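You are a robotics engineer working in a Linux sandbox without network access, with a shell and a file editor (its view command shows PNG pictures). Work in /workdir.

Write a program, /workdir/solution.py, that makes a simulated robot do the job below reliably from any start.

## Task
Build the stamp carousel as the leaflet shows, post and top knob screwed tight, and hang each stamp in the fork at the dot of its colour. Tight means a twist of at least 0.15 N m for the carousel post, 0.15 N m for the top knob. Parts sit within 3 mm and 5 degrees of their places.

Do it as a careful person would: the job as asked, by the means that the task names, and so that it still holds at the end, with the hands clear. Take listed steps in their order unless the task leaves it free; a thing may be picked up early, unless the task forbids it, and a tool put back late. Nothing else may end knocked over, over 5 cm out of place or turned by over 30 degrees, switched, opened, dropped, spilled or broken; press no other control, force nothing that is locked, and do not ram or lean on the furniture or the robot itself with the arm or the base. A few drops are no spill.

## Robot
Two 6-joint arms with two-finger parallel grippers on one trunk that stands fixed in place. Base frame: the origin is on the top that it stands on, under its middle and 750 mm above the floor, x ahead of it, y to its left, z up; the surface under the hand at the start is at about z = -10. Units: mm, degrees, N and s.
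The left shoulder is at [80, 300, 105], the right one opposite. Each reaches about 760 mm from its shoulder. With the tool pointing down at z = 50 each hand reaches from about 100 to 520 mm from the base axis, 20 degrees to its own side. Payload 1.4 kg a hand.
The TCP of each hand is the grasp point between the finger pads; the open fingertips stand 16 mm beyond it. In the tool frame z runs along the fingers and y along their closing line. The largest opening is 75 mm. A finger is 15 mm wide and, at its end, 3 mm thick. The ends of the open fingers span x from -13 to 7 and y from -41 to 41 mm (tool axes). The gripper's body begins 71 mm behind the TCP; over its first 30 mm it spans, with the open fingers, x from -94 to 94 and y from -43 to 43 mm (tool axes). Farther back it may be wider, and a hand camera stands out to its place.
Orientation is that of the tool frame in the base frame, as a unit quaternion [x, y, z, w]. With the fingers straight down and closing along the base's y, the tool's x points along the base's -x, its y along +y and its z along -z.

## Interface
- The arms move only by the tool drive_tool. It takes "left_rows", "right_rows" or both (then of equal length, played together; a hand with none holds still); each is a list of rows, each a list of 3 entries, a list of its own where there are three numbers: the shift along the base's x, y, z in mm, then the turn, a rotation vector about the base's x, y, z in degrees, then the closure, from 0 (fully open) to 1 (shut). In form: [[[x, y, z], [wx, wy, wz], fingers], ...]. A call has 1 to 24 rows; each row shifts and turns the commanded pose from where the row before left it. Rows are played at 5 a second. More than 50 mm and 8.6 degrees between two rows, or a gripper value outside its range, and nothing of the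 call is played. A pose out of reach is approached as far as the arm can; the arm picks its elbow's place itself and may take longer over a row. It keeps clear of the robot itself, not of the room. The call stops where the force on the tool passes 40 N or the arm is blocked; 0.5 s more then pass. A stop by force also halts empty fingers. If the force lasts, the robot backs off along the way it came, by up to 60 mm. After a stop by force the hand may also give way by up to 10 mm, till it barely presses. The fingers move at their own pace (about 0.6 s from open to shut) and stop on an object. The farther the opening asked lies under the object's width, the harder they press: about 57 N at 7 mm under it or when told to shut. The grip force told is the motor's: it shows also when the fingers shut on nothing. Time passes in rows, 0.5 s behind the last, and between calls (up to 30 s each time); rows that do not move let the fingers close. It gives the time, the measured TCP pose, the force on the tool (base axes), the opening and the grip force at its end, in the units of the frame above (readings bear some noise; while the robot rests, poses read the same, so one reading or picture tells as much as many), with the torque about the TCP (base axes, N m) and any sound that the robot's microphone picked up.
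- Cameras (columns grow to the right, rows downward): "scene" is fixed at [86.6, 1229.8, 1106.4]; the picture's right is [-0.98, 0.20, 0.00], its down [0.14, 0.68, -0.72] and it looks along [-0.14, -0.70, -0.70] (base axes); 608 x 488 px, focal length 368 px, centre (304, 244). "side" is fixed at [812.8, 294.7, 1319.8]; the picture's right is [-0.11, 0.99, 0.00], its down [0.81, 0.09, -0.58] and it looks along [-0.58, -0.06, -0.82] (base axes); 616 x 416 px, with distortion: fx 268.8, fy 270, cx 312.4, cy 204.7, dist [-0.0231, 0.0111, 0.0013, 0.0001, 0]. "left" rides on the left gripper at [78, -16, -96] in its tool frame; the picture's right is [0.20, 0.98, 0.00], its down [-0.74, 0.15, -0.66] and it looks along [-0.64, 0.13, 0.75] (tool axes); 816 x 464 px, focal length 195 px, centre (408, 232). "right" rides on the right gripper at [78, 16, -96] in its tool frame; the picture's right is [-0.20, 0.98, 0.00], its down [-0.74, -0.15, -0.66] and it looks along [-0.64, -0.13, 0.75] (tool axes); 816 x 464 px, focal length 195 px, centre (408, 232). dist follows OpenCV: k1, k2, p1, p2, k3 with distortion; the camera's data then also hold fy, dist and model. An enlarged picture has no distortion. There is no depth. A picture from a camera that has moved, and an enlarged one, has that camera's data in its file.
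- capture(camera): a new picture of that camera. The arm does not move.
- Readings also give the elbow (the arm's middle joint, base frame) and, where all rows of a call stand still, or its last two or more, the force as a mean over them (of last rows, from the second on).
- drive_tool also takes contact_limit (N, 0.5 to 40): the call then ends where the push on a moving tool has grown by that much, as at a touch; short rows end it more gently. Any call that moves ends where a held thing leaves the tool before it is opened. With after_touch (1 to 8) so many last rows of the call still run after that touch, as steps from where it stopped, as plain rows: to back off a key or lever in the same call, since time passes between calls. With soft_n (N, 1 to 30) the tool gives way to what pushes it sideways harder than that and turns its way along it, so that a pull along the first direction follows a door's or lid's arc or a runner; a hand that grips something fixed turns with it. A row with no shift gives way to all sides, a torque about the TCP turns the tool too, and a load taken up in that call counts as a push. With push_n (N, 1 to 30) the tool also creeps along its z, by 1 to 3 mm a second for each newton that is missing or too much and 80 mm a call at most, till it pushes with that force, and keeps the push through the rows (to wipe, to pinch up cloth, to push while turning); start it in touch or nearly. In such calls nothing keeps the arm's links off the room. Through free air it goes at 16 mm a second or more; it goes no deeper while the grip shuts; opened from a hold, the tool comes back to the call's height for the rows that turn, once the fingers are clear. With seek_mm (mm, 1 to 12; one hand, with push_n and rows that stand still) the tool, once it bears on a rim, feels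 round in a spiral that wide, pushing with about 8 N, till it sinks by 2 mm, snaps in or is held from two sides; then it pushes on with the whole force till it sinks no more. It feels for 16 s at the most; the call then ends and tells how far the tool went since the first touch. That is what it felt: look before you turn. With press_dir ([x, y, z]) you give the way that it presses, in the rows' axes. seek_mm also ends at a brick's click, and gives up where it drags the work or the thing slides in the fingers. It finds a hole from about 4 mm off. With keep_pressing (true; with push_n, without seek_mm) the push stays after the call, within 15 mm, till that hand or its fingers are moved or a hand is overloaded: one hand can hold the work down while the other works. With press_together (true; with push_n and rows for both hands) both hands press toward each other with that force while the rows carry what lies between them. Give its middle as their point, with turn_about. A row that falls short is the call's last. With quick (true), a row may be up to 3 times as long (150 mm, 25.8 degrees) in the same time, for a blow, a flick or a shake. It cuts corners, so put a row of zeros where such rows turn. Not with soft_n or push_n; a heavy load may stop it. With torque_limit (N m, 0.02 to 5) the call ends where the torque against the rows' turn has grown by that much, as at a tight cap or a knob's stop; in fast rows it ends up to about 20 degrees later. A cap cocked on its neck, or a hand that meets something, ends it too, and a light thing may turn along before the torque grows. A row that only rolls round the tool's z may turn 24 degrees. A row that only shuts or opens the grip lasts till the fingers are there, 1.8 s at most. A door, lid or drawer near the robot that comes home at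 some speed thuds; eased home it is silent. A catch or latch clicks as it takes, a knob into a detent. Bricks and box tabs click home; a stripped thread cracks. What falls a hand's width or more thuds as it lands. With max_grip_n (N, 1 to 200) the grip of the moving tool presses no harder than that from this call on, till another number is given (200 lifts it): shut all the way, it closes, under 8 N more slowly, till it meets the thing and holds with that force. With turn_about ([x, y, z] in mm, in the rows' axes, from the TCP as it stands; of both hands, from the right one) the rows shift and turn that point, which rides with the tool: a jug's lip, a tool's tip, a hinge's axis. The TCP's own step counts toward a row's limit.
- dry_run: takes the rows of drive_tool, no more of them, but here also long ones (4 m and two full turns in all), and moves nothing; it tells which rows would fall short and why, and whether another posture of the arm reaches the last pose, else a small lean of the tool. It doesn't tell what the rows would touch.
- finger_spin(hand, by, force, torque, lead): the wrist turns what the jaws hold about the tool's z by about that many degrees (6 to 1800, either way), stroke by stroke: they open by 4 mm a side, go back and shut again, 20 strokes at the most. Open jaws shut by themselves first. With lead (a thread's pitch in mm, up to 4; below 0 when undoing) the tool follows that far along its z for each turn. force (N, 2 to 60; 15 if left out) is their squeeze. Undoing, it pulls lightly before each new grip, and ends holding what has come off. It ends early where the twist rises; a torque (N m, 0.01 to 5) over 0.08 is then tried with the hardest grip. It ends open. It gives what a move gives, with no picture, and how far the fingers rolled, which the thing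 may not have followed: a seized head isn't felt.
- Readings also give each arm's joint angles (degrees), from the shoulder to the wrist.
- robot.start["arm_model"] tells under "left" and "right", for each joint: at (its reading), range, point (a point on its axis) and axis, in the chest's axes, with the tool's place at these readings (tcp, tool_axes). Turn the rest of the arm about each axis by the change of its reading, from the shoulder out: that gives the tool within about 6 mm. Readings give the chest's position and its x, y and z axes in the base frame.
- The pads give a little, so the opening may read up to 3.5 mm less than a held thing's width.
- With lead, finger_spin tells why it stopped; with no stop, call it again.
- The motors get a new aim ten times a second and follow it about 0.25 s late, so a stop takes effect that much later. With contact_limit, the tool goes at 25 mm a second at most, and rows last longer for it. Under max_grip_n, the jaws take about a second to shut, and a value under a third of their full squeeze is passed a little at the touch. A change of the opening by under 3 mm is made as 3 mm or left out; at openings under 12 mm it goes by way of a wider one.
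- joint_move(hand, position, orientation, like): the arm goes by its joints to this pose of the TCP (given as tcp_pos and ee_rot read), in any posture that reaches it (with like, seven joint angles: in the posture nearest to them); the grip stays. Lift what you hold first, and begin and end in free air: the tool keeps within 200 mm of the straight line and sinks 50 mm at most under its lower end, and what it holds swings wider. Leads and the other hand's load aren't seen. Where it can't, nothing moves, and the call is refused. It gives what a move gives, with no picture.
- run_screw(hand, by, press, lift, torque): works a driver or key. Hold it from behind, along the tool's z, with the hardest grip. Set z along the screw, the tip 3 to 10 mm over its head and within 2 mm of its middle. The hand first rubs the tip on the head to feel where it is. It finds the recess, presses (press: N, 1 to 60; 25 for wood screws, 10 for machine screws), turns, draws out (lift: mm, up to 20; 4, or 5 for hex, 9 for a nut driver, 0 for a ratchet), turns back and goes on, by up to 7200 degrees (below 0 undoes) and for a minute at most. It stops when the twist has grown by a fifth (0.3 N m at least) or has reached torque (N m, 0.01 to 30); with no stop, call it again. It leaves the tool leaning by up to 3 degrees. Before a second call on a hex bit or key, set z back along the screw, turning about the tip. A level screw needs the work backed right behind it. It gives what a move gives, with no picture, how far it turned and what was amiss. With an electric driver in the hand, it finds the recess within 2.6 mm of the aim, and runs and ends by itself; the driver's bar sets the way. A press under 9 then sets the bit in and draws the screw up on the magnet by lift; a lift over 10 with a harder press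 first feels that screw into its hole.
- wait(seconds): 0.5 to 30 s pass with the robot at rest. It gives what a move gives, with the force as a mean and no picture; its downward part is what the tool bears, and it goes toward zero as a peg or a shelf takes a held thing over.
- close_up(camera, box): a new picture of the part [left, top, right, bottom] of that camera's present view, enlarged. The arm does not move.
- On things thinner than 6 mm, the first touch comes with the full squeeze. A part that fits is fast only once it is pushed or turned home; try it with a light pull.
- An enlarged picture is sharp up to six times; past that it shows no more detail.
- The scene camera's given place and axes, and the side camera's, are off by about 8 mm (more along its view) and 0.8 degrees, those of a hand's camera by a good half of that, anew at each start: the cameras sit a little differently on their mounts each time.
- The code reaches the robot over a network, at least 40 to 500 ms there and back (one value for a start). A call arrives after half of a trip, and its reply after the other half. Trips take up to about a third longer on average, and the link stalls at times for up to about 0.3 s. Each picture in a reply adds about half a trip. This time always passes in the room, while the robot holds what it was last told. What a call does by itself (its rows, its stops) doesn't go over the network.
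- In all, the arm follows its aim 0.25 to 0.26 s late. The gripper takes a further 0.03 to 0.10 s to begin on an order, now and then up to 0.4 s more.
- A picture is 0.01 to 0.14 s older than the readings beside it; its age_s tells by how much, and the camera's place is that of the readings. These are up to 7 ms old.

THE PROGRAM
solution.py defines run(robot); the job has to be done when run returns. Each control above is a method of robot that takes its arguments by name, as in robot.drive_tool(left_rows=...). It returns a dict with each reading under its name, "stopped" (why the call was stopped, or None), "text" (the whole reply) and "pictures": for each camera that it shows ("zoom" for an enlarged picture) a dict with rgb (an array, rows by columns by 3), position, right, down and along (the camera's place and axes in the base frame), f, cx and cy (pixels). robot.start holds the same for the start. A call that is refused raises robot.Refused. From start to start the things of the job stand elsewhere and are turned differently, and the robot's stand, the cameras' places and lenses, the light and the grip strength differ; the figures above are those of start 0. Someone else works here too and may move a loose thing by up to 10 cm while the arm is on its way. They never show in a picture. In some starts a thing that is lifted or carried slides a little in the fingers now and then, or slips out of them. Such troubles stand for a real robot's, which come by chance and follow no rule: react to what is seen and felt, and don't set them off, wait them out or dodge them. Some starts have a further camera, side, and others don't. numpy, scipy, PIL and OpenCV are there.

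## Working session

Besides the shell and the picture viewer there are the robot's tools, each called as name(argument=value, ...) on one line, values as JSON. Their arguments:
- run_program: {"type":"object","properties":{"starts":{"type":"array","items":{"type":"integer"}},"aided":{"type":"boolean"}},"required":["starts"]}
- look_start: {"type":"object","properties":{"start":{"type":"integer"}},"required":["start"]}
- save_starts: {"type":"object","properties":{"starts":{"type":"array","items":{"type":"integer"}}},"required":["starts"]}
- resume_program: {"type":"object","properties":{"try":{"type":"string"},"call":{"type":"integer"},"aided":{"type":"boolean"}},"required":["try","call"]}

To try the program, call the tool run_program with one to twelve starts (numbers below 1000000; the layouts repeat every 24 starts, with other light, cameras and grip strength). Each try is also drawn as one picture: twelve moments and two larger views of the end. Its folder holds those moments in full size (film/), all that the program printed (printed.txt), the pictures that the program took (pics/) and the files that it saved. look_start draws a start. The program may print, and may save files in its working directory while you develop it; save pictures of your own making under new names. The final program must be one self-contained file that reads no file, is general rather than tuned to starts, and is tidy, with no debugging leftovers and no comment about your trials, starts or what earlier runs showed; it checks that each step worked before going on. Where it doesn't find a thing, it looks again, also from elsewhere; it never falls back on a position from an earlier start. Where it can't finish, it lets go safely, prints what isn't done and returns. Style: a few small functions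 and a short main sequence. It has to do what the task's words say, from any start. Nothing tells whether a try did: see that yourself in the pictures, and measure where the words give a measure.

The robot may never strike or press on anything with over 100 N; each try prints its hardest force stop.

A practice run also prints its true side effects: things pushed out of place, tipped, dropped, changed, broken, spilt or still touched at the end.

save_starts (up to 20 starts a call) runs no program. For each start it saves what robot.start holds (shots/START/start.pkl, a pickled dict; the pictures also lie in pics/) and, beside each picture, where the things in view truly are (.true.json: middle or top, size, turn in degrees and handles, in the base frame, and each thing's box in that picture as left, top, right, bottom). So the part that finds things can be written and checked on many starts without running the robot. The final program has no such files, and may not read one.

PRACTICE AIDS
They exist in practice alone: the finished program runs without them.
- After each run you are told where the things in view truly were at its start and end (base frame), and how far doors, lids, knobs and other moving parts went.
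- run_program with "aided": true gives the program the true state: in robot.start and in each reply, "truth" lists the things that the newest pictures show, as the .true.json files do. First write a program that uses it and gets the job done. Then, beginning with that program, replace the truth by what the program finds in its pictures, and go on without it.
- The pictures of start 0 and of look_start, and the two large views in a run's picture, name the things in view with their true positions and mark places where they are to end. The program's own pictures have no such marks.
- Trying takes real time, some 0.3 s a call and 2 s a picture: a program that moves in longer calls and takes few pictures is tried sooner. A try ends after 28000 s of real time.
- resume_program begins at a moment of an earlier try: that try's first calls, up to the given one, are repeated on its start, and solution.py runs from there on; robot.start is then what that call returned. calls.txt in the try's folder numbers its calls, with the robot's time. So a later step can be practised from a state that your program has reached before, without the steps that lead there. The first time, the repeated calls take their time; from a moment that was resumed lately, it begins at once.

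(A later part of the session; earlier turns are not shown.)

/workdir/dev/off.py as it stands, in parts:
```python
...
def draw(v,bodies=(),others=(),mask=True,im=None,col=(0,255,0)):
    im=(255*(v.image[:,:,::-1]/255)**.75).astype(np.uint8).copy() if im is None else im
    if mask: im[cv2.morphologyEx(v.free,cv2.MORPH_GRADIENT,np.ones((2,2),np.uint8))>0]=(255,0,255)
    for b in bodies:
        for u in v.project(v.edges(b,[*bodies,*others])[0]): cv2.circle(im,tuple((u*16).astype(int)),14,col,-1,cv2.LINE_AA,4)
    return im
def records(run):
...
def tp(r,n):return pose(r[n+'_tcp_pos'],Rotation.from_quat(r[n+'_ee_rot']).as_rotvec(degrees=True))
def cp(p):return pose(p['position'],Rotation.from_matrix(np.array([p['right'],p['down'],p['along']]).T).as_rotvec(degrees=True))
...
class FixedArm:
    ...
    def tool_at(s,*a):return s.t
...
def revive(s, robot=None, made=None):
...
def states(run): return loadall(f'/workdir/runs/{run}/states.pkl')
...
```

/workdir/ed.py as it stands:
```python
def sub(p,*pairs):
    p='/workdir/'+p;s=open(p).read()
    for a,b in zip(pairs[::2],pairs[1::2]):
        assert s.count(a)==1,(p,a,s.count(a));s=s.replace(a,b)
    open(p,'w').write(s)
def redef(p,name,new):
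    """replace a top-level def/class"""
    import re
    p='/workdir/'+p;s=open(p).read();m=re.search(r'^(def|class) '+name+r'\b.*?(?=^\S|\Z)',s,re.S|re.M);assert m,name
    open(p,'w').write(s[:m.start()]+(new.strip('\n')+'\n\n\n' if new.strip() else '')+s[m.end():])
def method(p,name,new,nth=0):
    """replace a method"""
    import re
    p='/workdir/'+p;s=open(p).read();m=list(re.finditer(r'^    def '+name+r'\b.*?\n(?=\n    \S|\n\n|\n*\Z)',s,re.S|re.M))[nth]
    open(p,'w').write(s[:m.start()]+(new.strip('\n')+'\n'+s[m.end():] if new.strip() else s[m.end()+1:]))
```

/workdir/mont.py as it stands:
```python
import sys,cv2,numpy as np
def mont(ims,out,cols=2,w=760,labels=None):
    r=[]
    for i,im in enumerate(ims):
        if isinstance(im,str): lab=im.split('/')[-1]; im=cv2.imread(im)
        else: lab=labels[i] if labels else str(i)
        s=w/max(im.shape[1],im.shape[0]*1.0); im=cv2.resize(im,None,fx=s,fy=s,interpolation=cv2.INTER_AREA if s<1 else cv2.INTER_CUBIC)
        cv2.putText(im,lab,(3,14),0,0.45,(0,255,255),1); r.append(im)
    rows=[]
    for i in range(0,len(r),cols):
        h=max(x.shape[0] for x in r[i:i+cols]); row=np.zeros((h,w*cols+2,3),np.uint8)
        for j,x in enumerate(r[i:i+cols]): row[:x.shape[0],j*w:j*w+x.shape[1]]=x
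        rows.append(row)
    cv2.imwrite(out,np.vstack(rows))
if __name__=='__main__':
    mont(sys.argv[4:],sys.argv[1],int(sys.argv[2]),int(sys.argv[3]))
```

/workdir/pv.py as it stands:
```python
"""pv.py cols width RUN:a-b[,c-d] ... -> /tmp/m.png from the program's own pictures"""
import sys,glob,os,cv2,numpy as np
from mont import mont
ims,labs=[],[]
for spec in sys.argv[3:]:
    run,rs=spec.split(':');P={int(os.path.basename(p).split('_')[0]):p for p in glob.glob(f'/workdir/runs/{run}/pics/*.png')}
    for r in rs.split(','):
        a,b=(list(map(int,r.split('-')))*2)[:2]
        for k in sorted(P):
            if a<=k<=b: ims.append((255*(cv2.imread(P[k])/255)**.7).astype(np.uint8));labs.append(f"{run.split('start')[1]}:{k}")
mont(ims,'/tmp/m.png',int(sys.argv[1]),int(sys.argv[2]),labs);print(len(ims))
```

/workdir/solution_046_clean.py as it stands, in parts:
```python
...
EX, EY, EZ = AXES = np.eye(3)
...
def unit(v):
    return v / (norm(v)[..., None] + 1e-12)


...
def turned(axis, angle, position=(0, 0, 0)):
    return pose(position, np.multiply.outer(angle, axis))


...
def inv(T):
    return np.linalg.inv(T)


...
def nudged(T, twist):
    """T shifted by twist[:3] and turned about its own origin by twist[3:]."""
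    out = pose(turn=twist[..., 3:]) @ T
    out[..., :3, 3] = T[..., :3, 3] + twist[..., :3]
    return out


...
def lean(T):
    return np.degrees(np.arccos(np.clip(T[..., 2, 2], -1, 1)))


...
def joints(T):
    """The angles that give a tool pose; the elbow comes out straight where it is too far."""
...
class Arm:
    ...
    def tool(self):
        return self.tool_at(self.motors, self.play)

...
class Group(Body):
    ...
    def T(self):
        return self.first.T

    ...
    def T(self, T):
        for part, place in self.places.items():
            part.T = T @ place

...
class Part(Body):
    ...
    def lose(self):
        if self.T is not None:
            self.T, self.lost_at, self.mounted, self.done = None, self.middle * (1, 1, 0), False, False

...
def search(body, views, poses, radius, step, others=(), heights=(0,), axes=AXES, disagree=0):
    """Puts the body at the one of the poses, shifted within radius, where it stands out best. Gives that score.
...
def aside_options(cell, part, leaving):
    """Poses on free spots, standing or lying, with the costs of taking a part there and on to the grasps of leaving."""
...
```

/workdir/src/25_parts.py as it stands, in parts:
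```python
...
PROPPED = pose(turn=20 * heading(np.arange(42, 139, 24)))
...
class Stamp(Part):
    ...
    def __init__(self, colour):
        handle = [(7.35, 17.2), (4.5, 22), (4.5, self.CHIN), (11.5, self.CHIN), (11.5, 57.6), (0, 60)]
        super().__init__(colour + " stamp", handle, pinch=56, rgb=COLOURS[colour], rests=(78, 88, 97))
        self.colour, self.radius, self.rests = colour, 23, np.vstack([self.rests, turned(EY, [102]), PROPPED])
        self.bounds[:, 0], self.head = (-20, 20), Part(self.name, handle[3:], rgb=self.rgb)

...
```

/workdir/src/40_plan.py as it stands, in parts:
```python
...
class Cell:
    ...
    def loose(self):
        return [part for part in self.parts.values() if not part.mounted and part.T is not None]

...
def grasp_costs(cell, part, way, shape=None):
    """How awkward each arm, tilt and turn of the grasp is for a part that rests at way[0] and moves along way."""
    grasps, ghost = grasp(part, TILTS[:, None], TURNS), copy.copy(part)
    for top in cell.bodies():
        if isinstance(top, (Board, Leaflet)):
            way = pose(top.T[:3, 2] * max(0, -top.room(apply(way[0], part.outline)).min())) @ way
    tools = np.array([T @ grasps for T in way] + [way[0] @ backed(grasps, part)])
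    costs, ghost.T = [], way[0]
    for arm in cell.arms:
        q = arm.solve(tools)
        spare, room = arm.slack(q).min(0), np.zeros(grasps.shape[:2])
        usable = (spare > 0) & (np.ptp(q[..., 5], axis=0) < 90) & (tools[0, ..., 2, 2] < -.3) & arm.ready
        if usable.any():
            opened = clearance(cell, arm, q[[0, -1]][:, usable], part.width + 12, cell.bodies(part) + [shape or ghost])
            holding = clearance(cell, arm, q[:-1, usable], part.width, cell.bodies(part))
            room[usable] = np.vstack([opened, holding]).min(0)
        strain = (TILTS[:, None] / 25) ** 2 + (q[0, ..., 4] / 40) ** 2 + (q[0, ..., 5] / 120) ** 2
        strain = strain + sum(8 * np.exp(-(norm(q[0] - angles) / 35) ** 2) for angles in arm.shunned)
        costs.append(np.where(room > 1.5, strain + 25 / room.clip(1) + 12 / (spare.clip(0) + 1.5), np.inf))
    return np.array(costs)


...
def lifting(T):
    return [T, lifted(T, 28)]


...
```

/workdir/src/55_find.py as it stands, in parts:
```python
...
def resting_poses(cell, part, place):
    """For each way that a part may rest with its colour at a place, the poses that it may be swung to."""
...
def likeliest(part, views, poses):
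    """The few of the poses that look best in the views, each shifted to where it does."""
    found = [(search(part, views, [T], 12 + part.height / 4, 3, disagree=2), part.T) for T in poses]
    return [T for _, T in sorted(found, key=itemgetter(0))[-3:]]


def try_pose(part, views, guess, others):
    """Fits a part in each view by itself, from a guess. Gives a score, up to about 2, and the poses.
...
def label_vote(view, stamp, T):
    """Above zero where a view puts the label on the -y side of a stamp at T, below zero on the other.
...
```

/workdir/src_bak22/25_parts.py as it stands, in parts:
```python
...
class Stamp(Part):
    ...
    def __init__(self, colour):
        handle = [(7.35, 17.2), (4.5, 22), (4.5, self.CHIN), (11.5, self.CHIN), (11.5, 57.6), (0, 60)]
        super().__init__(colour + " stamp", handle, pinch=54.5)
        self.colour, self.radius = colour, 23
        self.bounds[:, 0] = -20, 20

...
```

View /tmp/m.png

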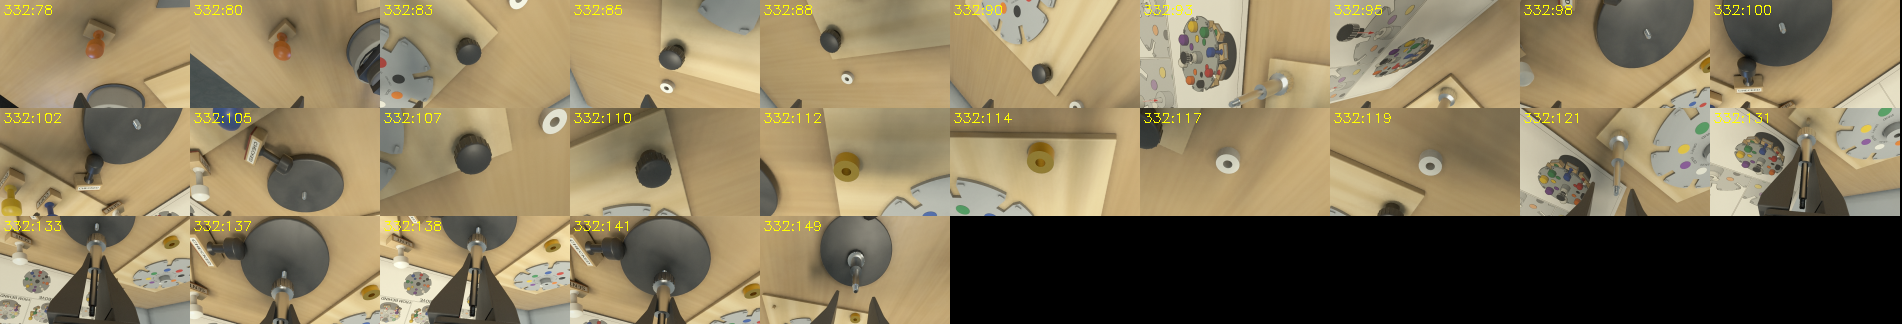

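```bash
cd /workdir; cat runs/046_start332/printed.txt | head; python3 pv.py 8 240 046_start332:216-360
```

```text
The post is tightened with 0.30 N m.
Setback with the wheel: the hand is blocked
The knob is tightened with 0.43 N m.
Setback with the black stamp: cannot find the black stamp
Setback with the black stamp: cannot find the black stamp
Setback with the black stamp: cannot find the black stamp
Setback with the black stamp: cannot find the black stamp
Setback with the black stamp: cannot find the black stamp
Setback with the black stamp: cannot find the black stamp
Setback with the black stamp: cannot find the black stamp
51
```

View /tmp/m.png

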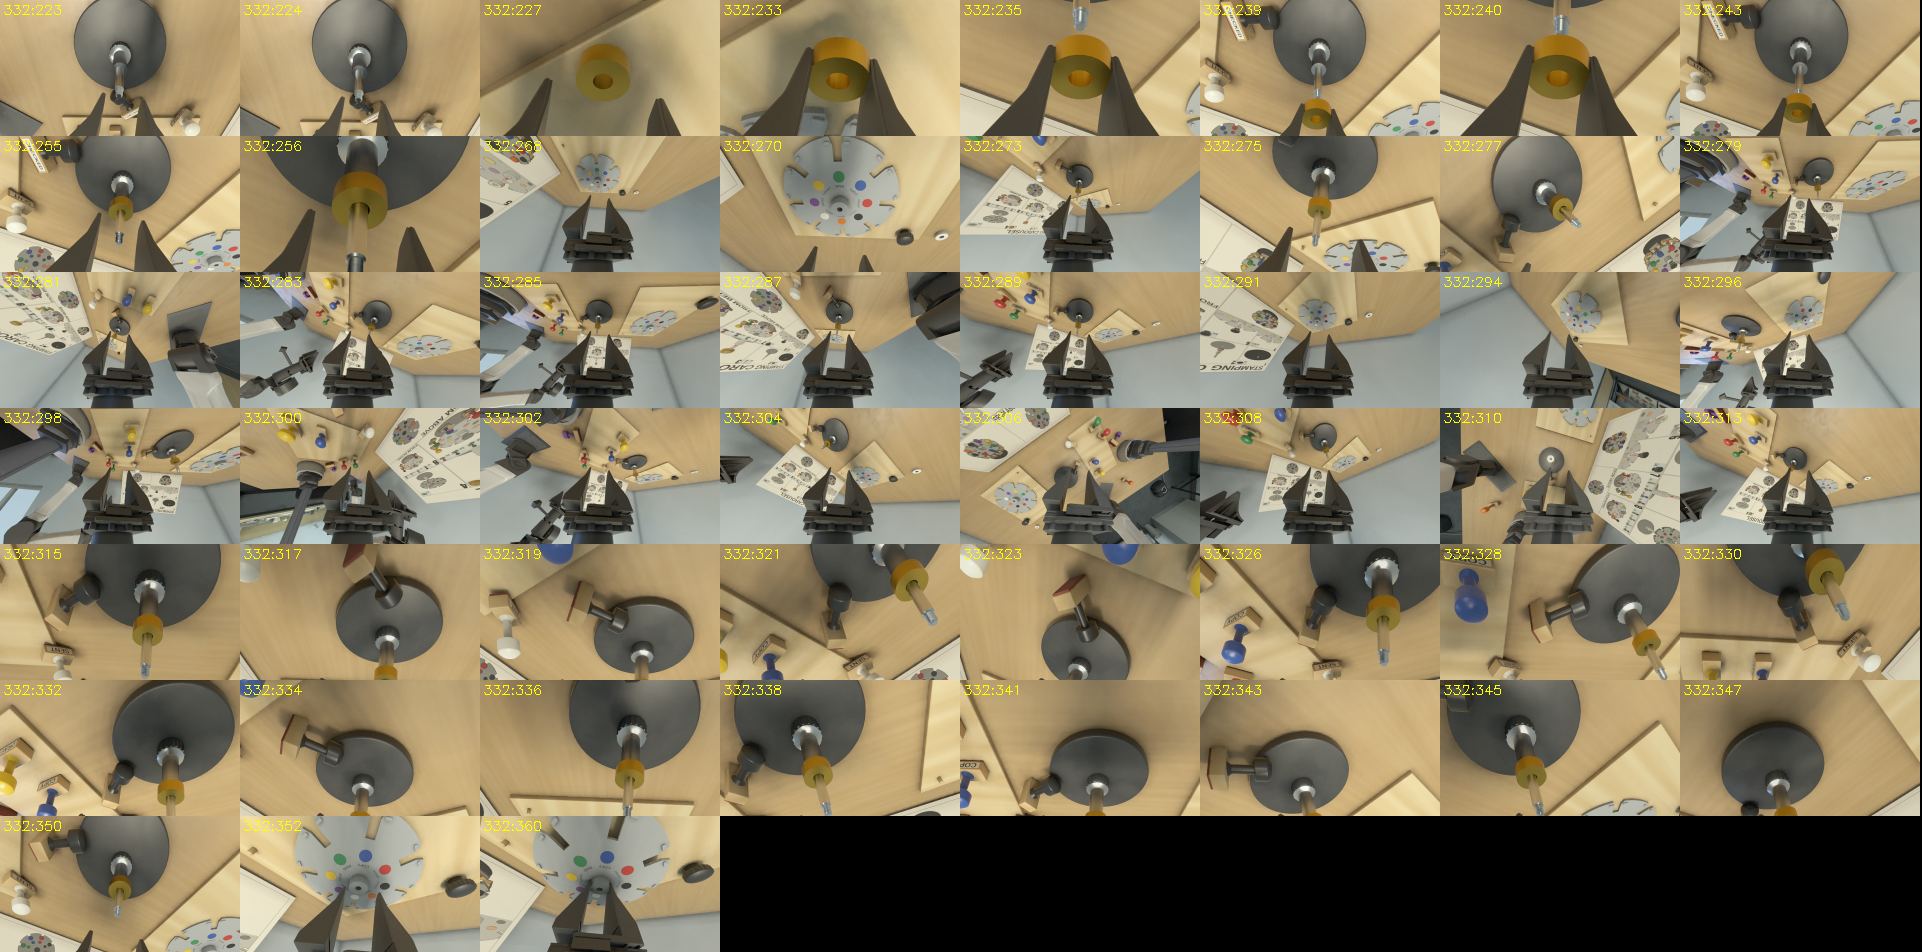

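```bash
cd /workdir; cat src/70_build.py
```

```text
# ---------------------------------------------------------------- assembly

SEATS = {"post": 16, "collar": 68, "wheel": 79, "spacer": 98, "knob": 108}
THREADS = {"post": 4, "knob": 5}
TIGHT, AT_STOP = .15, .36
TIGHTENING_TURN = 36
FORK, FORK_APPROACH = 67.8, 112


def feel_tip(arm, T):
    """Rests the held part on a tip, to either side of its bore. Gives how far over the pose it then stands."""
    heights = []
    for aside in T @ inv(arm.load.in_hand) @ pose([5.5 * EY, -5.5 * EY]):
        arm.rock(lifted(aside, 9))
        heights.append(touch_down(arm, aside))
        arm.rock(lifted(aside, heights[-1] + 5))
    return max(heights)


def slip_over(arm, T, overlap):
    """Lowers the held part over a tip; by touch where it sinks too little to tell by eye."""
    if overlap < 5:
        T = lifted(T, feel_tip(arm, T) - overlap)
        hover(arm, lifted(T, overlap + 3))
    return lower(arm, T, min(5.5, overlap / 2))


def stack_on(cell, part):
    """Puts a part over the stud or the post."""
    foot, seat = cell.foot, SEATS[part.name] + THREADS.get(part.name, 0)
    tip = max(apply(below.T, below.height * EZ)[2] for below in cell.stack(Part)) - foot.T[2, 3]
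    if part is cell.wheel:
        clear_round(cell, foot.middle, part.radius + 10, part)
    arm, spin = fetch(cell, part, foot.T @ lifted(np.eye(4), [seat, tip + 22]))
    for above in (18, 6, 6, 6):
        measure_load(cell, arm)
        hover(arm, foot.T @ lifted(spin, tip + above))
        if part is not cell.wheel:
            refit_stack(cell, arm)
        if above < 10 and slip_over(arm, foot.T @ lifted(spin, seat), tip - seat - 1):
            break
    else:
        raise Trouble(f"the {part.name} does not go down")
    part.T, part.mounted = foot.T @ lifted(spin, seat), True
    release(arm, part)
    return arm


def arc(part, hold, start, end):
    """The tool's poses while it turns a part clockwise from one angle to another."""
    angles = np.linspace(start, end, 25)[1:]
    return part.T @ lifted(turned(EZ, -angles), -angles / 150) @ hold


def tighten(arm, part, hold, start, rubbing):
    """Turns on in small steps, pressing down so that the foot stays put. Gives the twists and the angle reached."""
    twists = []
    pinch(arm, part, 200)
    for end in start + np.arange(4, TIGHTENING_TURN + 1, 4):
        arm.through(arc(part, hold, end - 4, end), press=10)
        twists.append(arm.twist - rubbing)
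        if not .07 < max(twists) < AT_STOP:
            break
    arm.follow(arm.q[None], .25)
    return twists, end


def screw(cell, part):
    """Spins a part down with a light grip, which slips at the seat, then tightens it with a firm one."""
    proud = np.clip(part.T[2, 3] - seat(cell, part)[2, 3], 0, THREADS[part.name])
    costs = grasp_costs(cell, part, [lifted(part.T, -proud), part.T])
    room = clockwise_room(costs < max(14, costs.min() + 8)).clip(max=195)
    costs = np.where(room >= 75, costs / 4 - room / 15, np.inf)
    sweep, (_, arm, tilt, turn) = room.flat[costs.argmin()], cheapest(cell, (costs[None], part.T))
    hold, rubbing, tight_steps = grasp(part, tilt, turn), [], 0
    reach_for(cell, arm, part, hold)
    for _ in range(0, 360 * (THREADS[part.name] + 4), sweep - TIGHTENING_TURN):
        end = sweep - TIGHTENING_TURN * (proud - sweep / 360 < .5)
        pinch(arm, part, max(8, 200 / part.width))
        arm.through(arc(part, hold, 0, end), 1)
        rubbing.append(arm.twist)
        if end < sweep:
            twists, end = tighten(arm, part, hold, end, np.clip(np.median(rubbing), .1, .15))
            tight_steps += sum(twist > TIGHT for twist in twists)
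            if tight_steps >= 8 or max(twists) >= AT_STOP:
                print(f"The {part.name} is tightened with {max(twists):.2f} N m.")
                part.T = seat(cell, part)
                release(arm, part)
                return arm
        arm.grip(part.width + 14)
        sunk = min(proud, end / 360)
        part.T, proud = lifted(part.T, -sunk), proud - sunk
        arm.through(arc(part, hold, end, 0), 2, quick=True)
        arm.rock(part.T @ hold)
    raise Trouble(f"the {part.name} does not tighten")


def fork(cell, stamp, out=FORK, above=0):
    """A stamp's pose at the fork of its colour, label outward."""
    facing = cell.wheel.T @ turned(EZ, 45 * list(COLOURS).index(stamp.colour))
    return facing @ turned(EZ, 90, (out, 0, Wheel.PLATE - Stamp.CHIN + above))


def steer(cell, arm, out, above, tolerance):
    """Brings the held stamp, by eye, to a place before its fork or in it, where the wheel hides most of it."""
    stamp, chin = arm.load, pose(Stamp.CHIN * EZ)
    for _ in range(3):
        hover(arm, fork(cell, stamp, out, above))
        refit_stack(cell, arm)
        if out > cell.wheel.radius:
            measure_load(cell, arm)
        miss = twist_between(stamp.T @ chin, fork(cell, stamp, out, above) @ chin)
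        if norm(miss * (1, 1, .4, .2, .2, .6)) < tolerance:
            break


def hang(cell, stamp):
    """Slides a stamp into its fork; one that hangs there badly is first drawn out."""
    way = [fork(cell, stamp), fork(cell, stamp, FORK_APPROACH, 10)]
    clear_round(cell, way[1][:3, 3], stamp.radius + 8, stamp)
    if stamp.mounted:
        _, arm, tilt, turn = cheapest(cell, (grasp_costs(cell, stamp, way)[None], stamp.T))
        clasp(cell, arm, stamp, grasp(stamp, tilt, turn))
        arm.haven = way[1] @ inv(stamp.in_hand)
        hover(arm, lifted(stamp.T, 8), 3)
    else:
        arm, _ = fetch(cell, stamp, way)
    steer(cell, arm, 102, 10, 2.5)
    steer(cell, arm, FORK + 2, 8, 4)
    steer(cell, arm, FORK, .5, 1.5)
    stamp.T, stamp.mounted = fork(cell, stamp), True
    release(arm, stamp)
    return arm


def seat(cell, part):
    return fork(cell, part) if isinstance(part, Stamp) else cell.foot.T @ pose(SEATS[part.name] * EZ)


def check_seat(cell, arm, part):
    """Looks whether a part is at its place on the carousel. Tells whether it sits well there."""
    place, shown = seat(cell, part), copy.copy(getattr(part, "head", part))
    others = [body for body in cell.stack(Part, Stamp) if body is not part]
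    poses = [place, fork(cell, part, FORK + 12)] if isinstance(part, Stamp) else [place]
    view = View(arm, apply(place, shown.core.mean(0)), np.ptp(shown.core) + 40)
    share = track(shown, view, [(poses, 6)], (3, 3, .3, .3, .3, .1), others)
    good = norm((shown.T - place)[:3, 3]) < 2.2
    if share + search(shown, [view], [shown.T], 0, 1, others) < 1.05:
        part.lose()
    else:
        part.T, part.mounted = place if good else shown.T, True
    return part.mounted and good


def install(cell, part):
    """Puts a part in its place, screws it tight if it has a thread, and checks how it sits."""
    arm = None
    if isinstance(part, Stamp):
        arm = None if part.done else hang(cell, part)
    elif not part.mounted:
        arm = stack_on(cell, part)
    if part.name in THREADS:
        arm = screw(cell, part)
    if arm:
        refit_stack(cell, arm)
        if part is not cell.wheel and not check_seat(cell, arm, part):
            raise Trouble(f"the {part.name} does not sit right")
    part.done = True
```

```bash
cd /workdir; cat dev/map.py; python3 dev/map.py 046_start332 250 270; sed -n 1,3p runs/046_start332/calls.txt | cut -c1-200; sed -n 205,235p runs/046_start332/calls.txt | cut -c1-220; sed -n 132,142p runs/047_start332/log.txt | cut -c1-200
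```

```text
import sys,glob,os
run=sys.argv[1]
P=sorted({int(os.path.basename(p).split('_')[0]) for p in glob.glob(f'runs/{run}/pics/*.png')})[1:]
C=[l.split() for l in open(f'runs/{run}/calls.txt')]
K=[c for c in C if c[-1] in('capture','close_up')]
print(len(P),len(K),len(C))
m={c[0]:p for c,p in zip(K,P)}
a,b=map(int,sys.argv[2:4]);on=False
for c in C:
    if m.get(c[0],-1)>=a: on=True
    if m.get(c[0],-1)>b: break
    if on: print(' '.join(c),m.get(c[0],''),end=' | ')
769 769 1809
219 582.1 s close_up 255 | 220 582.4 s close_up 256 | 221 587.3 s drive_tool  | 222 589.5 s drive_tool  | 223 594.9 s drive_tool  | 224 600.3 s drive_tool  | 225 605.7 s drive_tool  | 226 607.9 s drive_tool  | 227 609.9 s drive_tool  | 228 611.1 s wait  | 229 612.0 s joint_move  | 230 615.1 s drive_tool  | 231 615.2 s capture 268 | 232 617.0 s drive_tool  | 233 617.1 s close_up 270 | 234 620.2 s drive_tool  | 1 1.1 s wait
2 1.9 s joint_move
3 4.1 s drive_tool
205 527.7 s close_up
206 529.6 s drive_tool
207 535.0 s drive_tool
208 535.1 s close_up
209 540.6 s drive_tool
210 546.0 s drive_tool
211 551.4 s drive_tool
212 556.8 s drive_tool
213 562.2 s drive_tool
214 567.6 s drive_tool
215 573.0 s drive_tool
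216 578.4 s drive_tool
217 579.9 s drive_tool
218 582.0 s drive_tool
219 582.1 s close_up
220 582.4 s close_up
221 587.3 s drive_tool
222 589.5 s drive_tool
223 594.9 s drive_tool
224 600.3 s drive_tool
225 605.7 s drive_tool
226 607.9 s drive_tool
227 609.9 s drive_tool
228 611.1 s wait
229 612.0 s joint_move
230 615.1 s drive_tool
231 615.2 s capture
232 617.0 s drive_tool
233 617.1 s close_up
234 620.2 s drive_tool
235 620.3 s capture
[211 562s cpu64] rock touch_down [298.5 175.8  87.3] [-0.7 -0.1  5.3 -0.4 -0.4 -0. ] [-0.  0.  2.] 21.6
[214 565s cpu64] #63 refit_stack foot 0.68 at [301.  175.7   0.8] lean 0.6 moved [ 1.   0.5  0.7 -0.1  0.1  0. ] err [ 2. -0.  1.] y-0 t0
[215 565s cpu64] #64 check_seat collar 0.79 at [301.2 176.2  69.4] lean 0.5 moved [-0.5  0.3  0.6  0.3  0.  30. ] err [2. 0. 1.] y-0 t0
[215 565s cpu64] seat collar True True score 1.04
[215 565s cpu64] DONE install collar:[304.0, 177.0, 71.0] y40.0 t0
[215 565s cpu64] BEGIN install wheel
[215 565s cpu66] grasp set_aside left -25 240 cost 26
[217 572s cpu66] #65 refit black stamp 0.53 at [239.8  82.2  10.2] lean 76.3 moved [ 1.1 -2.3 -0.3 -1.4  1.4  1.4] err [-0. -5.  0.] y-0 t76
[218 578s cpu66] rock settle [248.9 167.5  45.8] [ 0.7 -0.8  0.2  0.1 -0.2 -0.1] [1. 3. 0.] 38.5
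[220 585s cpu66] rock settle [249.6 146.5  28. ] [-0.2  0.9 -1.8  0.2  0.2  0.3] [ 4.  1. -0.] 38.5
[223 589s cpu66] #66 measure_load black stamp 0.78 at [238.7  80.4  38.6] lean 77.2 moved [-0.1 -2.   0.9 -1.1  0.3  0.2] err [-0. -6.  2.] y-1 t77
```

```bash
cd /workdir; cat runs/046_start332/pics/315_zoom.json | head -c 600; echo; cat > dev/p2.py <<'E'
# offline examine on a clean run's zooms, with the calibration of a harness run of the same start
from off import *
import off
def load(run,k):
    f=glob.glob(f'/workdir/runs/{run}/pics/{k:03d}_*.png')[0]; p=json.load(open(f[:-4]+'.json')); p['rgb']=cv2.imread(f)[:,:,::-1].copy(); return p
def setup(hrun,step):
    R=records(hrun); st=[s for s in states(hrun) if s[1]==step][0]; cell=revive(st[2]); arm=cell.arms[0]
    M=inv(tp(R[0][3],'left'))@cp(R[0][3]['pictures']['left']); return cell,arm,M,st[3]
def mkview(run,k,arm,M,gap=40):
    p=load(run,k); m=joints(inv(arm.nominal_mount)@cp(p)@inv(M)); tool=arm.tool_at(m,np.zeros(6))
    v=_View(FixedArm(p,tool@arm.camera,tool,gap)); v.image*=arm.balance; v.k=k; return v
_View=View
if __name__=='__main__':
    cell,arm,M,G=setup('047_start332',('install','wheel')); part=cell.parts['black stamp']; part.lose()
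    ks=[315,317,319,321,323,326,328,330,332,334,338,343]; V=[mkview('046_start332',k,arm,M) for k in ks]
    place=np.array([256,133,20.]); ghost=copy.copy(part); others=cell.loose(); ways=list(resting_poses(cell,part,place)); print([round(lean(w[0])) for w in ways],[w[0][2,3].round() for w in ways]); ims=[]
    for views in zip(V,V[1:]):
        guesses=[T for poses in ways for T in likeliest(ghost,views,poses)]
        L=sorted((try_pose(ghost,views,T,others) for T in guesses),key=lambda x:-x[0]); score,T,poses=L[0]
        print([v.k for v in views],' '.join(f'{x[0]:.2f}/{lean(x[1]):.0f}' for x in L[:4]),T[:3,3].round(),[round(float(label_vote(v,ghost,p)),2) for v,p in zip(views,poses)])
        ghost.T=poses[1]; cv2.imwrite(f'/tmp/p2_{views[1].k}.jpg',draw(views[1],[ghost])); ims.append(f'/tmp/p2_{views[1].k}.jpg')
    os.system('python3 /workdir/mont.py /tmp/m.png 4 480 '+' '.join(ims))
E
cd dev; python3 p2.py
```

```text
{"position": [199.1, 279.3, 215.1], "right": [0.7459, 0.6608, -0.0832], "down": [0.3264, -0.2537, 0.9105], "along": [0.5806, -0.7064, -0.4049], "f": 802.4, "cx": 416.2, "cy": 587.2, "age_s": 0.026}
[0, 78, 88, 97, 102] [np.float64(-3.0), np.float64(9.0), np.float64(10.0), np.float64(18.0), np.float64(23.0)]
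[315, 317] 0.87/103 0.77/0 0.72/0 0.71/1 [249.  95.  24.] [0.38, 0.0]
[317, 319] 0.79/96 0.78/1 0.78/85 0.78/0 [245. 124.  16.] [-1.5, -1.38]
[319, 321] 0.85/101 0.77/96 0.77/85 0.74/0 [246.  82.  22.] [0.61, 0.35]
[321, 323] 0.88/102 0.77/0 0.76/78 0.76/1 [251.  95.  23.] [0.35, 0.0]
[323, 326] 0.90/102 0.75/94 0.71/1 0.70/0 [251.  93.  25.] [0.0, 0.0]
[326, 328] 0.84/100 0.74/82 0.74/99 0.73/96 [249.  83.  24.] [0.0, 0.67]
[328, 330] 0.89/100 0.83/98 0.75/84 0.73/99 [249.  83.  24.] [0.67, 0.0]
[330, 332] 0.88/99 0.83/100 0.69/1 0.68/87 [247.  81.  23.] [-0.0, 0.0]
[332, 334] 0.81/96 0.76/102 0.75/85 0.72/89 [243. 127.  19.] [0.0, -1.32]
[334, 338] 0.89/95 0.89/87 0.75/102 0.75/90 [255.  83.  18.] [0.67, 0.0]
[338, 343] 0.86/102 0.84/87 0.79/91 0.77/106 [246.  69.  18.] [0.0, 0.73]
```

View /tmp/m.png

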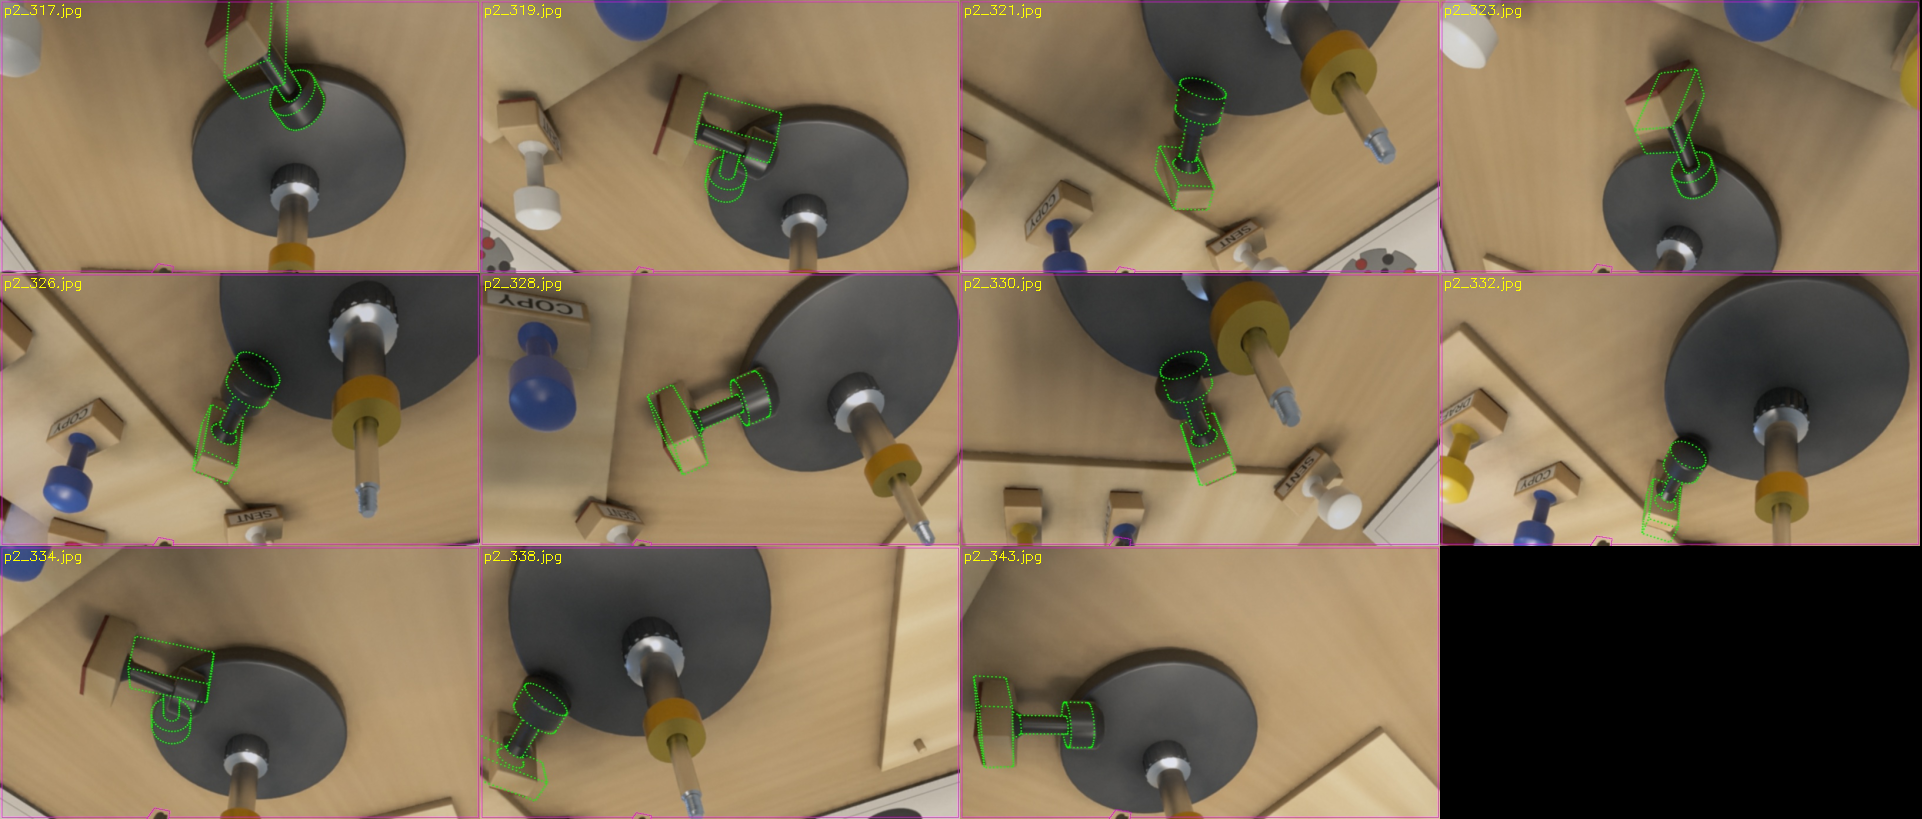

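```bash
cd /workdir; python3 - <<'E'
from ed import *
sub('src/25_parts.py','''self.colour, self.radius, self.rests = colour, 23, np.vstack([self.rests, turned(EY, [102]), PROPPED])''',
'''self.colour, self.radius = colour, 23
        self.rests = np.vstack([self.rests, turned(EY, [84, 93, 102, 111]), PROPPED])''')
E
cd dev; time python3 p2.py; cat n4.py
```

```text
[0, 78, 88, 97, 84, 93, 102, 111] [np.float64(-3.0), np.float64(9.0), np.float64(10.0), np.float64(18.0), np.float64(20.0), np.float64(21.0), np.float64(23.0), np.float64(31.0)]
[315, 317] 1.38/87 1.21/87 0.91/90 0.87/85 [250.  86.  21.] [0.31, 0.37]
[317, 319] 0.79/96 0.78/1 0.78/85 0.78/0 [245. 124.  16.] [-1.5, -1.38]
[319, 321] 1.31/86 1.16/88 0.98/86 0.87/86 [256.  86.  15.] [0.64, 0.25]
[321, 323] 1.28/84 1.18/88 0.92/84 0.88/102 [249.  82.  15.] [0.25, 0.51]
[323, 326] 1.25/85 1.23/87 0.90/102 0.77/110 [249.  80.  17.] [0.51, 0.0]
[326, 328] 1.31/86 0.98/89 0.84/100 0.76/91 [256.  84.  14.] [0.0, 0.64]
[328, 330] 1.33/86 1.23/86 1.04/89 0.89/100 [256.  84.  14.] [0.64, -0.0]
[330, 332] 1.31/85 1.12/89 0.93/92 0.88/99 [250.  80.  17.] [-0.0, 0.0]
[332, 334] 1.01/85 0.98/89 0.82/93 0.81/96 [256.  85.  14.] [0.33, 0.69]
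[334, 338] 1.36/86 1.09/86 1.08/85 0.93/92 [257.  85.  14.] [0.68, 0.0]
[338, 343] 1.42/85 0.95/86 0.90/93 0.86/102 [256.  85.  14.] [0.0, 0.64]
from sim import *
import collections
def poke(cell,shape,tip=0):
    lump=Part('x',[(1,0),(1,20)],pinch=9);ground=apply(shape.T, shape.outline)[:, 2].min()
    for start in apply(shape.T, np.outer((.2, .5, .85), shape.height * EZ)):
        for step in 25 * heading(TURNS[::2]) + EZ:
            places = (*(start-step)[:2], ground) + np.outer(range(4), step)
            kerbs = [board.beside(places) for board in cell.boards if ground < BOARD / 2]
            room = np.min([open_room(cell, places, lump), -cell.desk.beside(places) - 60, *kerbs], 0)[1:]
            if room.min() >= min(room[0], shape.height / 2) and grasp_costs(cell, lump, pose(places), shape).min()<np.inf: return True
def scene(s,rng):
    cell=make(s);names=[*SEATS,*(c+' stamp' for c in HANGING_ORDER)];k=rng.choice([i for i in range(13) if i!=2 and cell.parts[names[i]].T is not None])
    for n in names[:k]:
        p=cell.parts[n];p.T,p.mounted=seat(cell,p),True
    p=cell.parts[names[k]];home=p.middle*(1,1,0);p.T=None
    for q in cell.loose():
        if k>2 and norm((q.middle-cell.foot.middle)[:2])<122:q.T=None
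    for _ in range(999):
        at=home+rng.normal(0,50,3)*(1,1,0);rest=p.rests[rng.choice([2,2,3,0] if k>4 else [0,2] if p.name in('collar','spacer') else [2] if k==0 else [0,2,3,4])]
        at[2]=8*(min(x.beside(at) for x in cell.boards)<0);T=laid(p,turned(EZ,rng.uniform(0,360))@rest,pose(at));P=apply(T,p.outline)
        if min(x.room(P).min() for x in cell.bodies())>-.1 and cell.desk.beside(P).max()<0:break
    p.T=T;return cell,p
def kind(cell,p):
    if any(c.min()<np.inf for c,_ in aside_options(cell,p,None)):return 'grasp'
    shape=copy.copy(p);p.T=None
    try:
        for r in(14,22,31):
            if any(c.min()<np.inf for c,_ in drag_options(cell,shape,Part('x',[(r,0),(r,20)],pinch=9))):return 'drag'
        return 'poke' if poke(cell,shape) else 'none'
    finally:p.T=shape.T
if __name__=='__main__':
    C=collections.Counter();t0=time.time()
    for k in range(int(sys.argv[1]),9999,2):
        rng=np.random.default_rng(k);s=int(rng.choice([x for x in range(23) if x!=10]));cell,p=scene(s,rng);r=kind(cell,p);C[r]+=1
        if r in('poke','none'):print(k,s,p.name,p.middle.round(),round(lean(p.T)),'foot',round(norm((p.middle-cell.foot.middle)[:2])),r,flush=True)
        if time.time()-t0>200:break
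    print(C)
real	0m48.938s
user	0m49.027s
sys	0m0.124s
```

View /tmp/m.png

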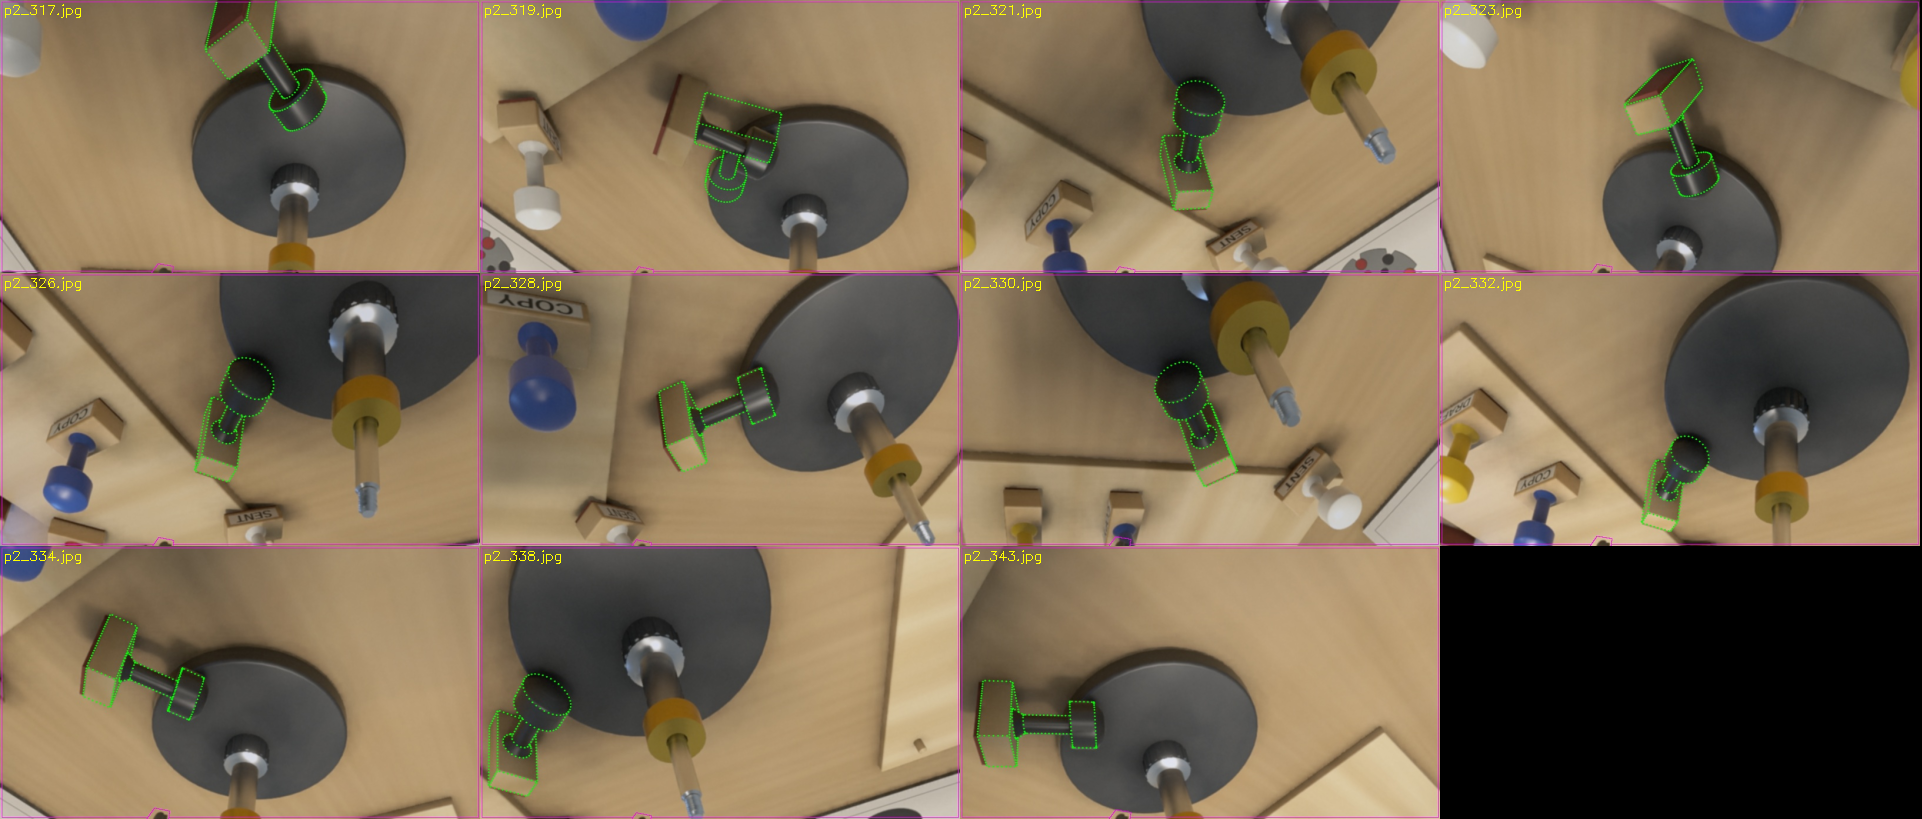

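```bash
cd /workdir
cat > dev/p3.py <<'E'
from off import *
for step in ('post','wheel'):
    st=[s for s in states('047_start332') if s[1]==('install',step)][0]; cell=revive(st[2]); p=cell.parts['black stamp']; T0=p.T; rng=np.random.default_rng(0); out=[]
    for k in range(14):
        d=rng.normal(0,(3,3,3,2,2,3)); p.T=nudged(T0,d); c=grasp_costs(cell,p,lifting(p.T)); out.append((round(d[2],1),int(np.isfinite(c).sum())))
    print(step,sorted((float(a),b) for a,b in out))
E
cd dev; python3 p3.py; cd ..; python3 - <<'E'
from ed import *
sub('src/40_plan.py','if isinstance(top, (Board, Leaflet)):','if isinstance(top, (Board, Leaflet)) or top is cell.foot:')
E
cd dev; python3 p3.py
```

```text
post [(-3.7, 21), (-2.2, 13), (-2.1, 5), (-0.5, 27), (-0.4, 35), (0.6, 13), (0.8, 25), (1.1, 12), (1.3, 40), (1.9, 7), (1.9, 34), (2.4, 44), (5.2, 40), (5.5, 38)]
wheel [(-3.7, 17), (-2.2, 9), (-2.1, 4), (-0.5, 17), (-0.4, 16), (0.6, 3), (0.8, 16), (1.1, 6), (1.3, 19), (1.9, 6), (1.9, 17), (2.4, 30), (5.2, 18), (5.5, 20)]
post [(-3.7, 21), (-2.2, 13), (-2.1, 9), (-0.5, 27), (-0.4, 35), (0.6, 22), (0.8, 28), (1.1, 15), (1.3, 40), (1.9, 13), (1.9, 34), (2.4, 44), (5.2, 40), (5.5, 38)]
wheel [(-3.7, 17), (-2.2, 9), (-2.1, 7), (-0.5, 17), (-0.4, 16), (0.6, 5), (0.8, 18), (1.1, 8), (1.3, 19), (1.9, 8), (1.9, 17), (2.4, 30), (5.2, 18), (5.5, 20)]
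```

```bash
cd /workdir; cat > dev/p4.py <<'E'
from p2 import *
cell,arm,M,G=setup('047_start332',('install','post')); part=cell.parts['black stamp']; T0=part.T; part.lose()
later=setup('047_start332',('install','wheel'))[0]
ks=[98,100,102,105]; V=[mkview('046_start332',k,arm,M,75) for k in ks]
A=[];B=[]
for v in V:
    d=unit(v.T[:3,:3]@np.r_[(np.array(v.image.shape[1::-1])/2-v.centre)/v.f,1]); print(v.k,(v.eye+d*(20-v.eye[2])/d[2]).round())
ghost=copy.copy(part); others=cell.loose(); ims=[]
for place in ([248,132,20.],):
  ways=list(resting_poses(cell,part,np.array(place)))
  for views in zip(V,V[1:]):
    guesses=[T for poses in ways for T in likeliest(ghost,views,poses)]
    L=sorted((try_pose(ghost,views,T,others) for T in guesses),key=lambda x:-x[0]); score,T,poses=L[0]
    search(ghost, views, [T], 10, 2, others, np.arange(-8, 9, 2)); p=later.parts['black stamp']; p.T=ghost.T
    print([v.k for v in views],' '.join(f'{x[0]:.2f}/{lean(x[1]):.0f}' for x in L[:4]),p.T[:3,3].round(),T0[:3,3].round(),np.isfinite(grasp_costs(later,p,lifting(p.T))).sum(), min(c.min() for c,_ in [(np.array(np.inf),0),*aside_options(later,p,None)]))
    ghost.T=poses[1]; cv2.imwrite(f'/tmp/p2_{views[1].k}.jpg',draw(views[1],[ghost])); ims.append(f'/tmp/p2_{views[1].k}.jpg')
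os.system('python3 /workdir/mont.py /tmp/m.png 3 480 '+' '.join(ims))
E
cd dev; python3 p4.py; cd ..; ls runs/046_start332/film; sed -n 221,231p runs/046_start332/calls.txt
```

```text
98 [323. 135.  20.]
100 [324. 134.  20.]
102 [248. 134.  20.]
105 [248. 135.  20.]
[98, 100] 1.17/75 0.88/86 0.64/1 0.62/0 [239.  86.  10.] [239.  85.  11.] 13 26.281236705966982
[100, 102] 1.22/74 0.78/88 0.75/84 0.73/77 [237.  82.   7.] [239.  85.  11.] 11 24.286419819860956
[102, 105] 1.30/76 0.91/81 0.82/86 0.82/94 [251.  85.   0.] [239.  85.  11.] 0 inf
00_0s.png
01_121s.png
02_220s.png
03_446s.png
04_692s.png
05_1191s.png
06_1473s.png
07_2037s.png
08_2519s.png
09_3450s.png
10_4029s.png
11_4631s.png
221 587.3 s drive_tool
222 589.5 s drive_tool
223 594.9 s drive_tool
224 600.3 s drive_tool
225 605.7 s drive_tool
226 607.9 s drive_tool
227 609.9 s drive_tool
228 611.1 s wait
229 612.0 s joint_move
230 615.1 s drive_tool
231 615.2 s capture
```

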